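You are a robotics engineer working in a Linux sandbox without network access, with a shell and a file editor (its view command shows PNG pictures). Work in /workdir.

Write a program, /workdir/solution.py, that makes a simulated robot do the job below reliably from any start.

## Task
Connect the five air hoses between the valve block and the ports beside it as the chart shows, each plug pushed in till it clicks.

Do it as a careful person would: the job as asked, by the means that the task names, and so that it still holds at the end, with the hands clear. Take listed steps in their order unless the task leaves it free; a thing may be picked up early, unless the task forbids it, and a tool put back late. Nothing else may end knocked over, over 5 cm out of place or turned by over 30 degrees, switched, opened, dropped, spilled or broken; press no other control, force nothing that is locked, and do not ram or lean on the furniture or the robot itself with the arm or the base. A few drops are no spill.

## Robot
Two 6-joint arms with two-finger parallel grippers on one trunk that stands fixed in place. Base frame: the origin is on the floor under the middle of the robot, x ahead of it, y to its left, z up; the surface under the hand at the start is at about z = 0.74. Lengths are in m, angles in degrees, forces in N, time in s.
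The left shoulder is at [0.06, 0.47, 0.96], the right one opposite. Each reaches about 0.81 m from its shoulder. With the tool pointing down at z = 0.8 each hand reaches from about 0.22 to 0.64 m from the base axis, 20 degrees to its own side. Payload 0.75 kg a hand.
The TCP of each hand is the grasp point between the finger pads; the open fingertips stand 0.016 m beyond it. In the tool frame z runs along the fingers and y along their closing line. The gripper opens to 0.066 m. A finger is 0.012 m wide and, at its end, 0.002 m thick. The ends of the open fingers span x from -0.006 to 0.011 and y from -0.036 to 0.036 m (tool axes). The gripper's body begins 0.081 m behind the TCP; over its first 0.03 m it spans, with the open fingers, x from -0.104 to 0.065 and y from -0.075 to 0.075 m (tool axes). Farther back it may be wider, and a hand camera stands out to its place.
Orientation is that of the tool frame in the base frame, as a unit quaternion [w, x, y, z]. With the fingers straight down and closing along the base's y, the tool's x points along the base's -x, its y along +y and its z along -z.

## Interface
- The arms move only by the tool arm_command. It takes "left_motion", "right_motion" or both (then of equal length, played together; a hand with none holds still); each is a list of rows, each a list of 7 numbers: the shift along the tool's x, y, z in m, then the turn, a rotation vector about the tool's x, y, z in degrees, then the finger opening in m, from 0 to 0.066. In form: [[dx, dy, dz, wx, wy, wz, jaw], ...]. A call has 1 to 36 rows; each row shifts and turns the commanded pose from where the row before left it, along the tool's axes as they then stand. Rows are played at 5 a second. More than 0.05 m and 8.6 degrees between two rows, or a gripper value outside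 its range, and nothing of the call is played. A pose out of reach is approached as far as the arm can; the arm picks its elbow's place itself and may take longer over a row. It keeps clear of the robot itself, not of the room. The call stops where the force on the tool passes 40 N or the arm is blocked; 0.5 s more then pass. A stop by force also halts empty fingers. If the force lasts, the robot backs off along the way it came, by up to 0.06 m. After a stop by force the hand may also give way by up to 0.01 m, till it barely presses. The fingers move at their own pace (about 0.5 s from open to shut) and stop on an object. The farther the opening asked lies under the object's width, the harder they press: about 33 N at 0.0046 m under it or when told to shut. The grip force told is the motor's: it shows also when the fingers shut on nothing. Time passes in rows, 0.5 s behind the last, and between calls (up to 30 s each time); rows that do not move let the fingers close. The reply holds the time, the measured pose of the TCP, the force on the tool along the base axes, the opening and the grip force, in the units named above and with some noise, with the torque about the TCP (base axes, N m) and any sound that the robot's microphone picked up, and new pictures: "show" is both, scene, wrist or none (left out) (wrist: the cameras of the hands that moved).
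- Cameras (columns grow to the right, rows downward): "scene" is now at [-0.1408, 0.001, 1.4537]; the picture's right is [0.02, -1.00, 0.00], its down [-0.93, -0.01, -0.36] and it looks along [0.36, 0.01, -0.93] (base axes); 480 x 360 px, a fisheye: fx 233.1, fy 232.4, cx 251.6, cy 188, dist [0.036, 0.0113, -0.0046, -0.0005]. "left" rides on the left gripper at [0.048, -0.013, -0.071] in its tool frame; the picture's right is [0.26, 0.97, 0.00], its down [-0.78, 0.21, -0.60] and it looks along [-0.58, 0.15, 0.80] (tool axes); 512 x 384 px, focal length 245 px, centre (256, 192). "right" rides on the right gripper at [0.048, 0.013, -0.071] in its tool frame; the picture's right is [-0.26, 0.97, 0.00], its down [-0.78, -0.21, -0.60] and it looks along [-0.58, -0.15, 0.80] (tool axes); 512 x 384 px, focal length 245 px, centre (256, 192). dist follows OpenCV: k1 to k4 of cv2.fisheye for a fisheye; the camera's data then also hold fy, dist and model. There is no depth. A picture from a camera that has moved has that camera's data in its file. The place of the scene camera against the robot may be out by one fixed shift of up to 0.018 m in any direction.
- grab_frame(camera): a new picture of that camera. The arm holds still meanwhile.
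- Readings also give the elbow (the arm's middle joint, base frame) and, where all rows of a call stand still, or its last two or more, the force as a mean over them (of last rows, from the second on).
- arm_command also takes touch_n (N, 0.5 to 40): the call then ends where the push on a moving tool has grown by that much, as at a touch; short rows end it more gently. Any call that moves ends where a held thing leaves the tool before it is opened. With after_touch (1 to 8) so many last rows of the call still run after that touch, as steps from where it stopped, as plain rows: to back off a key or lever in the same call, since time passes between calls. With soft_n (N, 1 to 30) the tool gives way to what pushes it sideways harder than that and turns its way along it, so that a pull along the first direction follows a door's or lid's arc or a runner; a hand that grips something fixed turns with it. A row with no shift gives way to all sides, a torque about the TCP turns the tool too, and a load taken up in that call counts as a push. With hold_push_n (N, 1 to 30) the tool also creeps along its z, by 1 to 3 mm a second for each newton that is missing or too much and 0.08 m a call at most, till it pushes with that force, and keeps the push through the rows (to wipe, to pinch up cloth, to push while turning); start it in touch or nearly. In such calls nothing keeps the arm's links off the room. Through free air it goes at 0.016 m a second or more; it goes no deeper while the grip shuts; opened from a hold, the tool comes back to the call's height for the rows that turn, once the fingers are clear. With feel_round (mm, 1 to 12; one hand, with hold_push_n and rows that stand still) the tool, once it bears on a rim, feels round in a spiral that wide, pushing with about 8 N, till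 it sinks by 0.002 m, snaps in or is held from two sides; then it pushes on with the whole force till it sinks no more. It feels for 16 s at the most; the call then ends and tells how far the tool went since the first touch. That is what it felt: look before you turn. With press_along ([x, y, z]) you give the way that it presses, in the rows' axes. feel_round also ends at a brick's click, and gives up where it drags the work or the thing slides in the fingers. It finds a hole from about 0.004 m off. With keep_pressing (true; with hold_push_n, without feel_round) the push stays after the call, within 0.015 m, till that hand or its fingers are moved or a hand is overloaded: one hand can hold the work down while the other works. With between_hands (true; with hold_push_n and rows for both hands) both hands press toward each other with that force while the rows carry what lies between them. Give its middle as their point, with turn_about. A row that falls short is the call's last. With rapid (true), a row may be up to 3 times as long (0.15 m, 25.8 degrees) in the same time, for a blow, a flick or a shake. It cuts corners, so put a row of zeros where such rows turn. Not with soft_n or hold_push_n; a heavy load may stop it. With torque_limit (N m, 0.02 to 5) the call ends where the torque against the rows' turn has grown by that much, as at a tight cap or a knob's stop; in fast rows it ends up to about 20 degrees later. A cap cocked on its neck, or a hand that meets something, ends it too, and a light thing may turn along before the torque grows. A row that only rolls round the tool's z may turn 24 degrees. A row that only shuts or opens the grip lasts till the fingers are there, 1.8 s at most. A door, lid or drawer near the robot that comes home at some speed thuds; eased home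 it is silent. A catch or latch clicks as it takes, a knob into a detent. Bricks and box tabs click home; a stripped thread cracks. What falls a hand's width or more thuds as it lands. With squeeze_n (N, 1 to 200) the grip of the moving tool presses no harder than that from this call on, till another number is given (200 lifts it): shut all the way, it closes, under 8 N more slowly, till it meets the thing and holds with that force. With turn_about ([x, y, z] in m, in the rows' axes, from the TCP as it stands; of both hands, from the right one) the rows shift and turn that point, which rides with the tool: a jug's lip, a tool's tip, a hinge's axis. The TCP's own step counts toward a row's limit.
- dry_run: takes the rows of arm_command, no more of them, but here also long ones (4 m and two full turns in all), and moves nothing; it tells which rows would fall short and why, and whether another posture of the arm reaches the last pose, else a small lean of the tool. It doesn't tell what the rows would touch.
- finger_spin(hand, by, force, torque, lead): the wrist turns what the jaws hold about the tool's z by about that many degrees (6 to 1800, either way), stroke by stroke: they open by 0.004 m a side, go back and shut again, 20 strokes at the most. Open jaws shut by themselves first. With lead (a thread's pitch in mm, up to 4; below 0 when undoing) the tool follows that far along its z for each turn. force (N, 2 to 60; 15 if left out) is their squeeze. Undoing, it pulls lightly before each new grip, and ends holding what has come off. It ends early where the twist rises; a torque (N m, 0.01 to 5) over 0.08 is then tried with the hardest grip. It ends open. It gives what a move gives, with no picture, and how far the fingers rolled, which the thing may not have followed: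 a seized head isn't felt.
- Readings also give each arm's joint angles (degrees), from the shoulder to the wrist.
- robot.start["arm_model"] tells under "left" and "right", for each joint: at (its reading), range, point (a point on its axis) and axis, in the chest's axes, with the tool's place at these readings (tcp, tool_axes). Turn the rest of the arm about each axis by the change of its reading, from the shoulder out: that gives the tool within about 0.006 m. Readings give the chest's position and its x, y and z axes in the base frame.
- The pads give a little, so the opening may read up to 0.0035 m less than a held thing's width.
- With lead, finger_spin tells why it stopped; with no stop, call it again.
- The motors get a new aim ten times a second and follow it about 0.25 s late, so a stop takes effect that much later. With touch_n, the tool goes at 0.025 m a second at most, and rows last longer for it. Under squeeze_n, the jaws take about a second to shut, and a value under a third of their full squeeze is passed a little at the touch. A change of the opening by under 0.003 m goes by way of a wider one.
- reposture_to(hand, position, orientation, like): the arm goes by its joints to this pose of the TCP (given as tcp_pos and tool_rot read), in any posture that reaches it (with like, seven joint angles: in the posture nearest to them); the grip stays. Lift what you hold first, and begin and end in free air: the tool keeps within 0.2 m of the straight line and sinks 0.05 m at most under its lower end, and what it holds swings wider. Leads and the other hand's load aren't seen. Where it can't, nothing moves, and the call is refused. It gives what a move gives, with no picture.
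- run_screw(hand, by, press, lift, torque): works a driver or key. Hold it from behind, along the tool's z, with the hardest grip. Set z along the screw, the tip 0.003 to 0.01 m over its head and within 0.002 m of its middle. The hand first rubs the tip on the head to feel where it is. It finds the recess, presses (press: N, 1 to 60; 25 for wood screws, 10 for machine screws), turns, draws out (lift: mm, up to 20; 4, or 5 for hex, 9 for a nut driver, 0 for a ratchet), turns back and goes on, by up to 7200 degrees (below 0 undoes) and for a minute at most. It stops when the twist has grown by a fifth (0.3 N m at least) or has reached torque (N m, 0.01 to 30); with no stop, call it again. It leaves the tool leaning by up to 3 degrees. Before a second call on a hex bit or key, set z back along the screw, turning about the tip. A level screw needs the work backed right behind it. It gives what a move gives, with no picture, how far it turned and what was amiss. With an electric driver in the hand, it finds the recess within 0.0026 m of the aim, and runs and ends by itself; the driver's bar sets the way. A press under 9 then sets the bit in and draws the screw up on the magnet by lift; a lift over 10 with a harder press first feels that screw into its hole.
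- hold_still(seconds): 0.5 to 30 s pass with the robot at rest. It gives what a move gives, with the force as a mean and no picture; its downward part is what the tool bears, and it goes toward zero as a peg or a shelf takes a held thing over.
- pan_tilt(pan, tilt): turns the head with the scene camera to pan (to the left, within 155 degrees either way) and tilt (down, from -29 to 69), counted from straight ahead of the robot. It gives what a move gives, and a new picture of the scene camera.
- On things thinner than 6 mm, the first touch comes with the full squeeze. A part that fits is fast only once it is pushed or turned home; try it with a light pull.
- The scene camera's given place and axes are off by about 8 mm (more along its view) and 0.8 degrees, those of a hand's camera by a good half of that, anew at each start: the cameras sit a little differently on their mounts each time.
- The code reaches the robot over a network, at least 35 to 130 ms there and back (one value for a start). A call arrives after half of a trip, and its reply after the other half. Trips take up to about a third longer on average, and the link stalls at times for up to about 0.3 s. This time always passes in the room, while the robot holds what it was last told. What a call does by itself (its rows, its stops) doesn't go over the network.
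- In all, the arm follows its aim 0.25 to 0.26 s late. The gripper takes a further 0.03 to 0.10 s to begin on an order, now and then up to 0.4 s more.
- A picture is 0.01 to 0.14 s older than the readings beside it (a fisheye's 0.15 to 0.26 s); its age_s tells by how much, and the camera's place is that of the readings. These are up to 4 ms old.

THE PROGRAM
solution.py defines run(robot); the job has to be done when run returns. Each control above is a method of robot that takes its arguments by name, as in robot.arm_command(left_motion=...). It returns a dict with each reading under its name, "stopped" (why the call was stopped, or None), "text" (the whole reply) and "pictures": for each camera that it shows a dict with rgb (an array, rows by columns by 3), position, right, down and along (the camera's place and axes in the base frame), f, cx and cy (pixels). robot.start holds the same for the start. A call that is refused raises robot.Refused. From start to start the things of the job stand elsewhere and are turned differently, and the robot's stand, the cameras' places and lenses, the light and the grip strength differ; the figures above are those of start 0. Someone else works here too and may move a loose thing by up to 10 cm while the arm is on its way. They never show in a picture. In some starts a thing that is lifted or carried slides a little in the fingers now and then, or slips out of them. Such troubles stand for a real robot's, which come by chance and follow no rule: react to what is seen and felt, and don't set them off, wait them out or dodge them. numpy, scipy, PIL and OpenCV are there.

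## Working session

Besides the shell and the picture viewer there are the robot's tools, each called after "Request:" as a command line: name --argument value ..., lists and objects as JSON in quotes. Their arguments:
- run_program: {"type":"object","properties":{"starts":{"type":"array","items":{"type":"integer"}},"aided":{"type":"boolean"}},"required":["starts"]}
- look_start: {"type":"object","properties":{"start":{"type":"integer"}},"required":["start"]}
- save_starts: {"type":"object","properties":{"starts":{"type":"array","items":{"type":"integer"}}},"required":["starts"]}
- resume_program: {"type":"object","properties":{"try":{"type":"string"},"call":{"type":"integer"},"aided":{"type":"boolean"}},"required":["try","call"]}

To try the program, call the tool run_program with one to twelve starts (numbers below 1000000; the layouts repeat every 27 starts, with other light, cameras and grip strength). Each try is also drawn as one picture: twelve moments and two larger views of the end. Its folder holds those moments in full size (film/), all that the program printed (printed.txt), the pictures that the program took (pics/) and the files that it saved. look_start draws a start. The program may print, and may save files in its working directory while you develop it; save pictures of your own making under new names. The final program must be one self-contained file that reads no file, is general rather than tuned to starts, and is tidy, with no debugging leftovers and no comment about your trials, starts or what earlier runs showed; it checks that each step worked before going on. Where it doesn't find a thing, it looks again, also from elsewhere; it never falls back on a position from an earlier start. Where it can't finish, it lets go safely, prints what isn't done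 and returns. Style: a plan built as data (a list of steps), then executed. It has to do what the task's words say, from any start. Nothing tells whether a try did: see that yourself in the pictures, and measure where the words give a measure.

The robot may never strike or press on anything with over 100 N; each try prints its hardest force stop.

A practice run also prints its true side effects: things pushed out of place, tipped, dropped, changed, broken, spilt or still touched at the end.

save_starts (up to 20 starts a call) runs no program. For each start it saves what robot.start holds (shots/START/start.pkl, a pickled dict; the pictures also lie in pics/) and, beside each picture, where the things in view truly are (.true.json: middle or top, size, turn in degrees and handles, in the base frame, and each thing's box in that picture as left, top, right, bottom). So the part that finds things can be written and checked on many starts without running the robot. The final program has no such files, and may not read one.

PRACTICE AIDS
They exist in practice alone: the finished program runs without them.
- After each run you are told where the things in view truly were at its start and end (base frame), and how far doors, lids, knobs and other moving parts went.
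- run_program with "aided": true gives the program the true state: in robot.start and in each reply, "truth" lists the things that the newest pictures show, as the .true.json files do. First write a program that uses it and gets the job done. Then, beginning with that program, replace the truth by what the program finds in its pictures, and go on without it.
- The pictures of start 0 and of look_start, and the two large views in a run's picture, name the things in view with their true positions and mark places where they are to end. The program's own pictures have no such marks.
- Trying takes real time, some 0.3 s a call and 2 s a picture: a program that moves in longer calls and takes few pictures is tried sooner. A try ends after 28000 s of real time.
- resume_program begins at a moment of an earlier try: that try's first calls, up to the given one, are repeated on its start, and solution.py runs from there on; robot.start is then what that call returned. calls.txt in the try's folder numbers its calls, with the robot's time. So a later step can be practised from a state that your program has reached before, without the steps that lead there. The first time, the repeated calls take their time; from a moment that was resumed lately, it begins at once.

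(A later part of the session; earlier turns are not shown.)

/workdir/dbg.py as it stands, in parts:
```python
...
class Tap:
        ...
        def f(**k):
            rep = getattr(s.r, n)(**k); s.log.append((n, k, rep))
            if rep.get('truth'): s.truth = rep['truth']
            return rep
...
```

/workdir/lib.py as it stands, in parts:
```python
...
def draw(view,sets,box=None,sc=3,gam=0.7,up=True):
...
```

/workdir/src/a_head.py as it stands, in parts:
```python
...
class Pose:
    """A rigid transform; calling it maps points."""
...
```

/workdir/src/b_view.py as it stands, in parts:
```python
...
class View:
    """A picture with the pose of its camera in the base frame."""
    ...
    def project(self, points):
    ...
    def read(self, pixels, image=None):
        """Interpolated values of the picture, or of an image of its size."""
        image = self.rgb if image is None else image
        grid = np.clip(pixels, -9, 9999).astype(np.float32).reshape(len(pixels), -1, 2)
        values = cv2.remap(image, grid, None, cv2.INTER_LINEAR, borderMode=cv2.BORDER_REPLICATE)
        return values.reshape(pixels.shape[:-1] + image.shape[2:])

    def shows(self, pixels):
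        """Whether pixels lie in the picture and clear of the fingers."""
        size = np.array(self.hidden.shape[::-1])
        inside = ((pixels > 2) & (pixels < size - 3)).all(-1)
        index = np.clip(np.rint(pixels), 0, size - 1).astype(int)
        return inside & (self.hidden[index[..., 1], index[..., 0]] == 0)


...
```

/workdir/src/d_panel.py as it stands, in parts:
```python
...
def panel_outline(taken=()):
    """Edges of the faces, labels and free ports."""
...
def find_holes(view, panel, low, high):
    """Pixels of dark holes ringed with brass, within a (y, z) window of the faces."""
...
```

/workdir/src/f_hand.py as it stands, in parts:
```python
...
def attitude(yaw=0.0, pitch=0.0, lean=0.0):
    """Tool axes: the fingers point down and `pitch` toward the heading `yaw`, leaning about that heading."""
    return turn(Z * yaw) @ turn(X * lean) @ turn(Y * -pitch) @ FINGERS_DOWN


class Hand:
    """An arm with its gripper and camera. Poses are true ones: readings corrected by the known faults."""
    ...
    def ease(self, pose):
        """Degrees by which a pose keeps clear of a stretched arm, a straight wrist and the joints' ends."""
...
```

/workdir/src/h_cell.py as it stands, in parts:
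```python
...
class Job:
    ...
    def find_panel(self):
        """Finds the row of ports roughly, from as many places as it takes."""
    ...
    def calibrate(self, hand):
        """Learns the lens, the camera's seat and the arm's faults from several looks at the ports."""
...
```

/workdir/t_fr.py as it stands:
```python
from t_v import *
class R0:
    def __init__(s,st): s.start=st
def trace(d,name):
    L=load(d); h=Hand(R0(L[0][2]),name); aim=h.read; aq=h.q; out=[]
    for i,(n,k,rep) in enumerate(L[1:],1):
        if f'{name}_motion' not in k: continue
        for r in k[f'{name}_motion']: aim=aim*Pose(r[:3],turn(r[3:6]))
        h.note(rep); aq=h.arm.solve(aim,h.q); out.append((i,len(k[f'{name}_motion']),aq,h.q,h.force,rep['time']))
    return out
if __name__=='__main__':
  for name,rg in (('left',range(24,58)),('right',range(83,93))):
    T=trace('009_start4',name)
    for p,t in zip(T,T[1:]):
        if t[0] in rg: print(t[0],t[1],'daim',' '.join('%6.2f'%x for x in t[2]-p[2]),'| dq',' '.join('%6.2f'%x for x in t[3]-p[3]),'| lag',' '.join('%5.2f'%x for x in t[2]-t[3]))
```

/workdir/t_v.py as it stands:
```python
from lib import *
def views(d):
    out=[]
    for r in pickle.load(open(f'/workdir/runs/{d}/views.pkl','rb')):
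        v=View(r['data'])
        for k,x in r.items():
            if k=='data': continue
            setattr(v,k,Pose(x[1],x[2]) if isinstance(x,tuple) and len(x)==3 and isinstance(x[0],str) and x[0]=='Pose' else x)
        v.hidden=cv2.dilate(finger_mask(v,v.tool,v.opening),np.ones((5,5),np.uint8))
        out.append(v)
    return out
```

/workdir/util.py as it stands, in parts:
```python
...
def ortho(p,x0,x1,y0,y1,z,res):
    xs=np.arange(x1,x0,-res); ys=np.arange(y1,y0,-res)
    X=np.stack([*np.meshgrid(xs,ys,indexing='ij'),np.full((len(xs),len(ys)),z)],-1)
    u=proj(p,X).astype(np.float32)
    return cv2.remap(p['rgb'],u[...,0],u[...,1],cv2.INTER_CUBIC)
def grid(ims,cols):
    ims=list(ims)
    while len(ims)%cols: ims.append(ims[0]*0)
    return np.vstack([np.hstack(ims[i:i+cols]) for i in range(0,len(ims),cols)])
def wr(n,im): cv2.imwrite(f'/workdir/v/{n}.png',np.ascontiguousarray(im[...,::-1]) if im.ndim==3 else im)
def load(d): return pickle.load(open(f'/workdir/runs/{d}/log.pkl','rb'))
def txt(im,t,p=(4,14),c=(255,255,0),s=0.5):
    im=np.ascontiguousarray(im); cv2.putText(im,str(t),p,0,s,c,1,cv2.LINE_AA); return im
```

View /workdir/runs/011_start4/film.png

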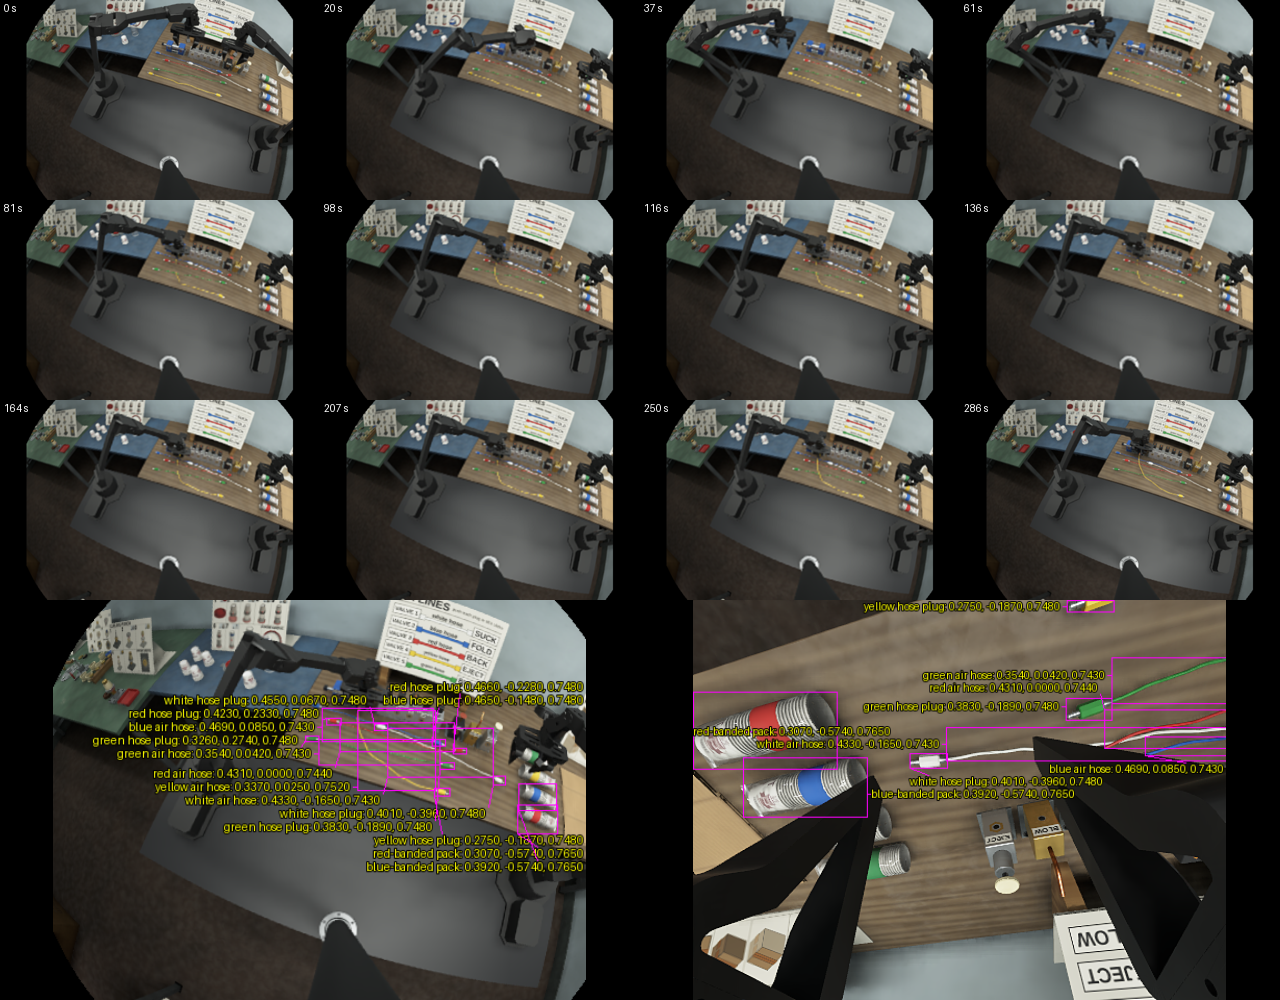

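```bash
cd /workdir && python - <<'E'
from util import *
LAY=pickle.load(open('lay.pkl','rb'))
OFF={0:(0,0),1:(0,.1),2:(.05,-.1),3:(0,0),4:(0,0),5:(0,-.05),11:(0,-.05),7:(0,-.1),12:(0,-.1),17:(0,.1),24:(.05,-.1)}
P={s:pickle.load(open(f'shots/{s}/start.pkl','rb'))['pictures']['scene'] for s in range(27)}
def o(s,off):
    im=np.log(cv2.GaussianBlur(ortho(P[s],.15+off[0],.65+off[0],-.75+off[1],.6+off[1],.76,.005).astype(np.float32),(0,0),2)+10)[:100,:270]
    return im-im.mean((0,1))
M=np.median([o(s,f) for s,f in OFF.items()],0)
for s in range(27):
    c=sorted((np.minimum(np.abs(o(s,(dx,dy))-M),.4).mean(),dx,dy) for dx in(-.05,0,.05,.1) for dy in(-.15,-.1,-.05,0,.05,.1,.15))
    assert s not in OFF or OFF[s]==c[0][1:],s
    OFF[s]=c[0][1:]
print(OFF); pickle.dump(OFF,open('off.pkl','wb'))
C=dict(red=(230,40,40),blue=(60,110,255),green=(40,170,60),yellow=(230,200,40),white=(255,255,255))
ims=[];near=[]
for s in range(27):
    im=np.full((150,390,3),70,np.uint8); f=np.array([.511,-.02])+OFF[s]
    px=lambda p:(int(180-p[1]*450),int(15-p[0]*450))
    for y,h in[(.265,.02),(.175,.02),(0,.115),(-.175,.02),(-.24,.02),(-.305,.02)]: cv2.rectangle(im,px((.03,y+h)),px((0,y-h)),(0,0,0),-1)
    for (n,_),t in LAY[s].items():
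        if 'air hose' in n:
            c=np.array(t['corners'])[:,:2]-f; a=c[c[:,1].argmax()];b=c[c[:,1].argmin()]; m=np.array(t['centre'][:2])-f
            cv2.polylines(im,[np.array([px(a),px(m),px(b)])],0,C[n.split()[0]],1,cv2.LINE_AA)
        if 'plug' in n:
            c=np.array(t['centre'][:2])-f; a=np.radians(t['yaw']+90); d=np.array([np.cos(a),np.sin(a)])*.015
            cv2.line(im,px(c-d),px(c+d),C[n.split()[0]],6)
            if c[0]>-.04 or t['centre'][2]>.7495: near.append((s,n.split()[0],(c*1000).round().astype(int).tolist(),(t['yaw']+90)%180-90,t['centre'][2],t['tilt']))
    ims.append(txt(cv2.copyMakeBorder(im,1,1,1,1,0),s))
wr('a',grid(ims,4)); print(*near,sep='\n')
E
```

```text
Traceback (most recent call last):
  File "<stdin>", line 11, in <module>
AssertionError: 2
```

View /workdir/v/a.png

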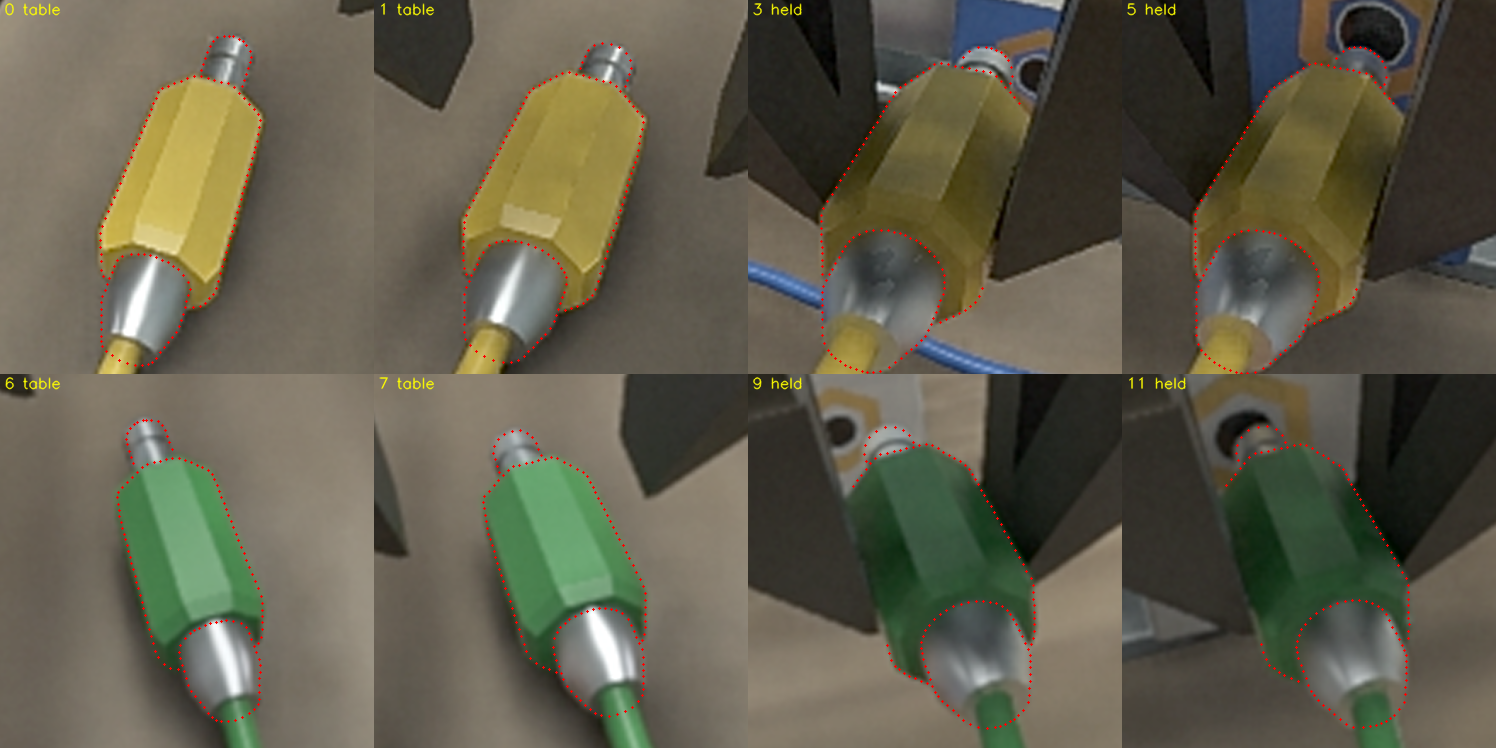

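```bash
cd /workdir && cat > t_lay.py <<'E'
from util import *
LAY=pickle.load(open('lay.pkl','rb'))
OFF={0:(0,0),1:(0,.1),2:(.05,-.1),3:(0,0),4:(0,0),5:(0,-.05),11:(0,-.05),7:(0,-.1),12:(0,-.1),17:(0,.1),24:(.05,-.1)}
P={s:pickle.load(open(f'shots/{s}/start.pkl','rb'))['pictures']['scene'] for s in range(27)}
def o(s,off):
    raw=cv2.GaussianBlur(ortho(P[s],.25+off[0],.62+off[0],-.75+off[1],.6+off[1],.76,.005).astype(np.float32),(0,0),1.5)[:74,:270]
    im=np.log(raw+10); im=im-im.mean(2,keepdims=True); im-=np.median(im,(0,1)); im[raw.max(2)<60]=np.nan
    return im
M=np.nanmedian([o(s,f) for s,f in OFF.items()],0)
for s in range(27):
    c=sorted((np.nanmean(np.minimum(np.abs(o(s,(dx,dy))-M),.4)),dx,dy) for dx in(-.05,0,.05,.1) for dy in(-.15,-.1,-.05,0,.05,.1,.15))
    if s in OFF and OFF[s]!=c[0][1:]: print('differs',s,c[:2])
    else: OFF[s]=c[0][1:]
print(dict(sorted(OFF.items()))); pickle.dump(OFF,open('off.pkl','wb'))
C=dict(red=(230,40,40),blue=(60,110,255),green=(40,170,60),yellow=(230,200,40),white=(255,255,255))
ims=[];near=[]
for s in range(27):
    im=np.full((150,390,3),70,np.uint8); f=np.array([.511,-.02])+OFF[s]
    px=lambda p:(int(180-p[1]*450),int(15-p[0]*450))
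    for y,h in[(.265,.02),(.175,.02),(0,.115),(-.175,.02),(-.24,.02),(-.305,.02)]: cv2.rectangle(im,px((.03,y+h)),px((0,y-h)),(0,0,0),-1)
    for (n,_),t in LAY[s].items():
        if 'air hose' in n:
            c=np.array(t['corners'])[:,:2]-f; a=c[c[:,1].argmax()];b=c[c[:,1].argmin()]; m=np.array(t['centre'][:2])-f
            cv2.polylines(im,[np.array([px(a),px(m),px(b)])],0,C[n.split()[0]],1,cv2.LINE_AA)
        if 'plug' in n:
            c=np.array(t['centre'][:2])-f; a=np.radians(t['yaw']+90); d=np.array([np.cos(a),np.sin(a)])*.015
            cv2.line(im,px(c-d),px(c+d),C[n.split()[0]],6)
            if c[0]>-.04 or t['centre'][2]>.7495: near.append((s,n.split()[0],(c*1000).round().astype(int).tolist(),(t['yaw']+90)%180-90,t['centre'][2],t['tilt']))
    ims.append(txt(cv2.copyMakeBorder(im,1,1,1,1,0),s))
wr('a',grid(ims,4)); print(*near,sep='\n')
E
python t_lay.py 2>&1 | grep -v -i warn
```

```text
  M=np.nanmedian([o(s,f) for s,f in OFF.items()],0)
differs 2 [(np.float32(0.033238523), 0.05, -0.15), (np.float32(0.035130024), 0.05, -0.1)]
differs 3 [(np.float32(0.030690756), 0, -0.05), (np.float32(0.035640705), 0, 0)]
{0: (0, 0), 1: (0, 0.1), 2: (0.05, -0.1), 3: (0, 0), 4: (0, 0), 5: (0, -0.05), 6: (0, 0), 7: (0, -0.1), 8: (0, 0), 9: (-0.05, 0), 10: (0, 0), 11: (0, -0.05), 12: (0, -0.1), 13: (0, 0), 14: (0, 0.05), 15: (0, 0), 16: (-0.05, 0.05), 17: (0, 0.1), 18: (0, 0), 19: (-0.05, 0), 20: (0, -0.15), 21: (0, 0), 22: (0, 0), 23: (0, 0.1), 24: (0.05, -0.1), 25: (-0.05, 0.05), 26: (0, 0.05)}
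(0, 'blue', [-36, 324], -7.0, 0.748, 90)
(0, 'white', [-15, 78], -8.0, 0.748, 90)
(0, 'red', [-30, -114], 15.0, 0.748, 90)
(1, 'blue', [-13, 311], -2.0, 0.748, 90)
(1, 'blue', [-36, -151], 10.0, 0.748, 90)
(1, 'white', [-24, 239], 0.0, 0.748, 90)
(1, 'white', [-24, -225], -1.0, 0.748, 90)
(1, 'green', [-81, 87], 13.0, 0.752, 94)
(2, 'blue', [-9, 232], -4.0, 0.748, 90)
(3, 'blue', [-17, -242], 4.0, 0.748, 90)
(4, 'blue', [-38, 338], -1.0, 0.748, 90)
(5, 'blue', [-35, 271], -10.0, 0.748, 90)
(5, 'white', [-13, 105], -18.0, 0.748, 90)
(6, 'white', [-22, 177], -12.0, 0.748, 90)
(7, 'blue', [5, 341], -5.0, 0.748, 91)
(7, 'white', [-31, 165], 1.0, 0.748, 90)
(7, 'white', [-18, -300], 2.0, 0.748, 90)
(8, 'white', [-37, 176], -2.0, 0.748, 90)
(9, 'blue', [35, 351], -4.0, 0.748, 90)
(9, 'blue', [4, -115], -4.0, 0.748, 90)
(9, 'white', [37, 208], -4.0, 0.748, 90)
(9, 'white', [7, -257], -4.0, 0.748, 90)
(10, 'blue', [-32, 222], 0.0, 0.748, 90)
(10, 'blue', [-31, -244], 0.0, 0.748, 90)
(11, 'white', [-14, -339], 11.0, 0.748, 90)
(11, 'red', [-13, 227], 0.0, 0.748, 90)
(12, 'blue', [1, 341], -10.0, 0.748, 90)
(12, 'white', [-25, 147], -9.0, 0.748, 90)
(12, 'red', [-20, -237], 8.0, 0.748, 90)
(13, 'blue', [-26, 171], 2.0, 0.748, 90)
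(13, 'blue', [-18, -295], 1.0, 0.748, 90)
(14, 'blue', [-31, 274], -1.0, 0.748, 90)
(15, 'blue', [-38, -165], -7.0, 0.748, 90)
(15, 'white', [-30, 200], -12.0, 0.748, 90)
(16, 'blue', [30, 231], -4.0, 0.748, 90)
(16, 'blue', [14, -234], -1.0, 0.748, 90)
(16, 'white', [1, 133], -24.0, 0.748, 90)
(16, 'white', [-8, -320], -1.0, 0.748, 90)
(17, 'blue', [-7, 322], -4.0, 0.748, 90)
(17, 'blue', [-20, -143], 2.0, 0.748, 90)
(17, 'white', [-10, 108], -6.0, 0.748, 90)
(18, 'white', [-7, 230], -1.0, 0.748, 90)
(18, 'white', [-14, -236], -1.0, 0.748, 90)
(19, 'blue', [3, 295], 1.0, 0.748, 90)
(19, 'blue', [9, -171], 1.0, 0.748, 90)
(19, 'white', [15, 91], -14.0, 0.748, 90)
(20, 'blue', [-19, -73], 4.0, 0.748, 90)
(20, 'white', [-13, 212], -20.0, 0.748, 90)
(21, 'blue', [-17, -173], 8.0, 0.748, 90)
(21, 'white', [-33, -288], 6.0, 0.748, 90)
(22, 'white', [-15, 94], -12.0, 0.748, 90)
(22, 'red', [-38, 294], 1.0, 0.748, 90)
(22, 'red', [-28, -172], -1.0, 0.748, 90)
(23, 'blue', [-28, -180], 13.0, 0.748, 89)
(23, 'white', [-18, 185], -6.0, 0.748, 90)
(24, 'white', [-29, -316], 5.0, 0.748, 90)
(25, 'blue', [35, 340], -7.0, 0.748, 90)
(25, 'blue', [-24, -122], -8.0, 0.748, 90)
(25, 'white', [-3, 120], -19.0, 0.748, 90)
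(25, 'red', [-25, 311], -6.0, 0.748, 90)
(26, 'blue', [-33, -171], 3.0, 0.748, 90)
(26, 'white', [-26, -315], 8.0, 0.748, 90)
```

View /workdir/v/a.png

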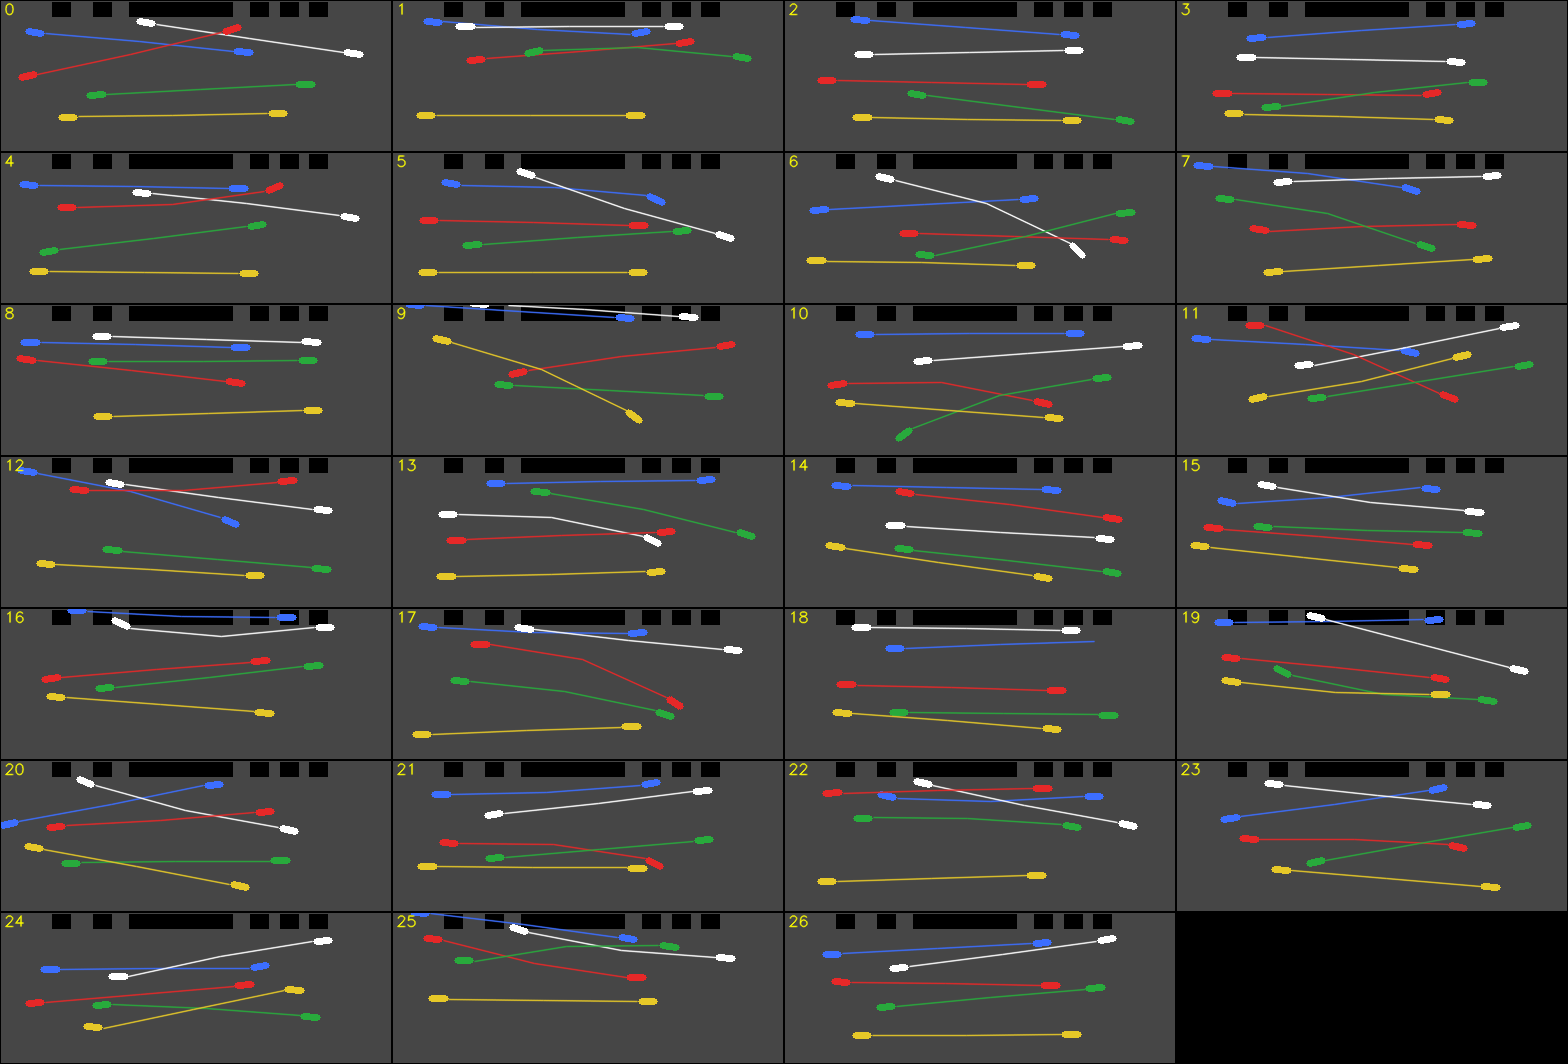

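```bash
cd /workdir && python - <<'E'
from t_fr import *
ims=[]
for s in (0,1,2,3,4,5,7,11,12,14,17,24):
    try: L=load(f'005_start{s}')
    except Exception as e: print(s,e); continue
    tops=[p for t,r in L if t=='top' for p in r['pictures'].values()]
    if not tops: continue
    ims.append(txt(cv2.resize(tops[s%len(tops)]['rgb'][::-1,::-1],None,fx=.75,fy=.75,interpolation=cv2.INTER_AREA),s))
wr('a',grid(ims,4)); print(len(tops))
L=load('011_start4'); h=Hand(R0(L[0][2]),'left'); print(h.arm.range.T,h.arm.home, h.arm.points, h.arm.tool.p)
for name,z,att in (('insert p20',.79,(0,20,0)),('insert p30',.79,(0,30,0)),('insert p20 l-20',.79,(0,20,-20)),('grasp +90',.756,(90,20,0)),('grasp -90',.756,(-90,20,0)),('grasp 90 p0',.756,(90,0,0)),('grasp +90 lean',.756,(90,10,-30)),('survey',1.0,(0,10,0))):
    print(name, attitude(*att)[:,2].round(2))
    for x in ((.55,.5,.44) if 'ins' in name else (.55,.5) if 'lean' in name else (.3,.25,.2) if 'surv' in name else (.5,.42,.34,.26)):
        print('  ',x,' '.join('%4d'%h.ease(Pose([x,y,z],attitude(*att))) for y in np.arange(.45,-.2,-.05)))
print('       ',' '.join('%4d'%round(y*100) for y in np.arange(.45,-.2,-.05)))
E
```

```text
2
[[-175. -104.    2. -175. -105. -175.]
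 [ 175.   70.  178.  175.  126.  175.]] [52.54 19.36 71.85  0.04 89.78 52.28] [[0.0601 0.4701 0.9118]
 [0.0601 0.4701 0.9598]
 [0.1547 0.3466 1.2231]
 [0.2763 0.1879 1.2189]
 [0.3372 0.1085 1.2168]
 [0.336  0.1099 1.1121]] [0.335  0.1111 1.0171]
insert p20 [ 0.34  0.   -0.94]
   0.55   18   19   21   24   28   24   18   11    0   -1   -1   -1   -1
   0.5   12   13   15   19   23   28   25   19   11   -1   -1   -1   -1
   0.44    5    7   10   14   18   23   29   26   20   11   -1   -1   -1
insert p30 [ 0.5   0.   -0.87]
   0.55    2    4    7   12   17   22   21   15    7   -1   -1   -1   -1
   0.5   -3    0    4    9   14   19   25   22   15    5   -1   -1   -1
   0.44  -11    0    3    8   13   18   23   28   21   13    1   -1   -1
insert p20 l-20 [ 0.34 -0.32 -0.88]
   0.55   24   21   18   16   16   17   19   19   13    3   -1   -1   -1
   0.5   20   16   13   11   10   10   13   17   20   13    2   -1   -1
   0.44   17   12    8    5    3    3    6   10   15   20   12    0   -1
grasp +90 [ 0.    0.34 -0.94]
   0.5   27   26   23   20   15    9    0   -1   -1   -1   -1   -1   -1
   0.42   35   35   33   30   26   21   15    6   -1   -1   -1   -1   -1
   0.34   27   31   28   26   24   22   21   16    8   -1   -1   -1   -1
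   0.26   21   20   18   16   15   14   12   12   11    4   -1   -1   -1
grasp -90 [ 0.   -0.34 -0.94]
   0.5   28   29   28   27   25   22   19   14    7   -1   -1   -1   -1
   0.42   32   30   27   26   26   26   27   24   19   13    3   -1   -1
   0.34   25   22   19   17   16   16   18   20   23   21   14    4   -1
   0.26   18   15   13   10    9    8    9   11   15   20   21   13    0
grasp 90 p0 [ 0.  0. -1.]
   0.5   30   29   28   26   23   19   13    6   -1   -1   -1   -1   -1
   0.42   27   27   29   31   32   29   24   19   11    0   -1   -1   -1
   0.34   17   18   20   23   26   30   32   27   20   12    0   -1   -1
   0.26    8    9   12   15   19   24   24   20   17   15   10   -1   -1
grasp +90 lean [ 0.49  0.17 -0.85]
   0.55    7    9    8    9    9   11   13    6   -1   -1   -1   -1   -1
   0.5   -1   -1   -1   -1   -1    1    3    6    4   -1   -1   -1   -1
survey [ 0.17  0.   -0.98]
   0.3   46   47   51   53   52   51   49   45   40   33   -1   -1   -1
   0.25   39   41   44   49   51   50   49   46   42   35   19   -1   -1
   0.2   34   36   40   45   49   49   48   46   42   36   27   -1   -1
          45   40   35   30   25   20   15   10    5    0   -5  -10  -15
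```

View /workdir/v/a.png

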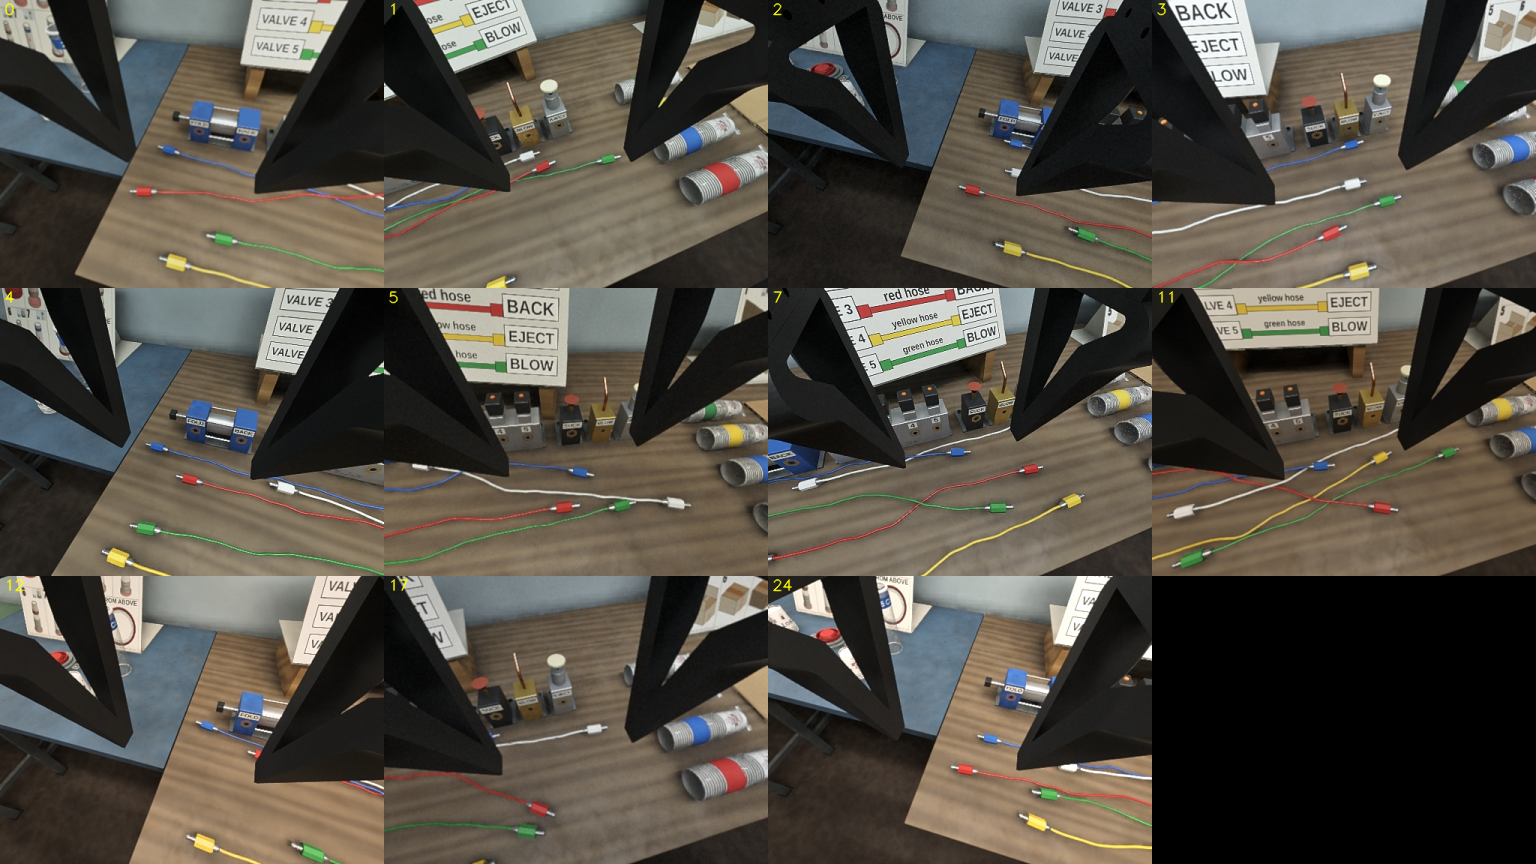

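```bash
cd /workdir && cat > t_col.py <<'E'
from t_fr import *
OFF=pickle.load(open('off.pkl','rb'))
for s in (9,16,19,25): OFF[s]=(0,OFF[s][1])
pl=np.full((700,900,3),40,np.uint8); tabs=[]
for s in range(27):
    P=pickle.load(open(f'shots/{s}/start.pkl','rb'))['pictures']; ps=[P['left'],P['right']]
    if s in (0,1,2,3,4,5,7,11,12,17,24): ps=[p for t,r in load(f'005_start{s}') if t=='top' for p in r['pictures'].values()]
    for p in ps:
        v=View(p); x,y=np.mgrid[.26:.47:.0015,-.4:.3:.0015]; px=v.project(np.dstack([x+OFF[s][0],y+OFF[s][1],x*0+.745]))
        c=v.read(px)[v.shows(px)&(px[...,1]<150)]
        if len(c)<5000: continue
        t=np.median(c,0); tabs.append(t); f=np.log(c+8)-np.log(t+8)
        a=f[:,0]-f[:,1]; b=(f[:,0]+f[:,1])/2-f[:,2]
        pl[np.clip((400-b*220).astype(int),0,699),np.clip((420+a*300).astype(int),0,899)]=c
for k in np.arange(-1.5,1.6,.5):
    pl[:,max(0,int(420+k*300))]=90; pl[min(699,int(400-k*220))]=90; pl=txt(pl,k,(int(420+k*300),12)); pl=txt(pl,k,(0,int(400-k*220)))
wr('a',pl); tabs=np.log(np.array(tabs)+8); print(len(tabs),np.percentile(tabs[:,0]-tabs[:,1],[0,10,50,90,100]),np.percentile(tabs[:,:2].mean(1)-tabs[:,2],[0,10,50,90,100]),np.percentile(np.exp(tabs.mean(1)),[0,10,50,90,100]))
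E
python t_col.py
```

```text
54 [0.0774 0.0944 0.1298 0.1693 0.2028] [0.1579 0.2059 0.2505 0.3192 0.3441] [ 90.0113  96.4489 110.3301 130.1885 159.9599]
```

View /workdir/v/a.png

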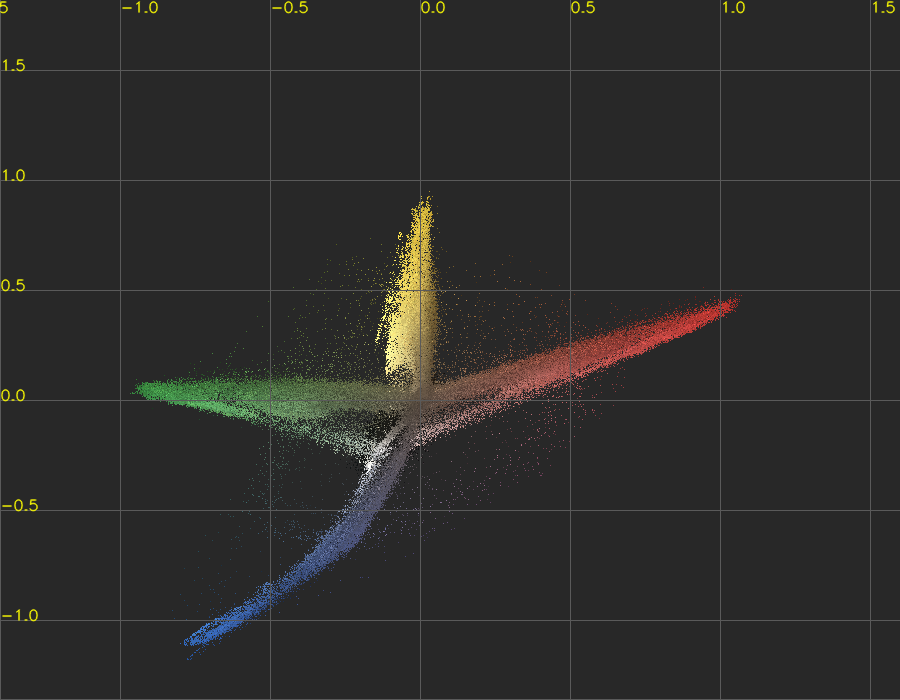

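```bash
cd /workdir && cat > replay.py <<'E'
from t_fr import *
import lib
class End(Exception): pass
class Replay:
    Refused=type('Refused',(Exception,),{})
    def __init__(s,d): s.L=load(d); s.start=s.L[0][2]; s.i=0
    def __getattr__(s,n):
        def f(**k):
            s.i+=1
            if s.i>=len(s.L): raise End
            return s.L[s.i][2]
        return f
E
python - <<'E'
from replay import *
r=Replay('011_start4'); job=Job(r); ims=[]
sp=lib.search_panel
def s2(view,ex,spread,pivot):
    res=sp(view,ex,spread,pivot); holes=find_holes(view,ex,(-0.42,-0.06),(0.40,0.06))
    p=res or ex
    im=draw(view,[(p(panel_outline()(view,p)[0]),(0,255,0) if res else (255,0,0))],sc=.75,up=False)
    for u in holes: cv2.circle(im,tuple((u*.75).astype(int).tolist()),7,(0,255,255),1)
    ims.append(txt(im[::-1,::-1],r.i)); return res
lib.search_panel=s2
job.find_panel()
for h in job.hands: job.calibrate(h)
wr('a',grid(ims,4))
E
```

```text
(no output)
```

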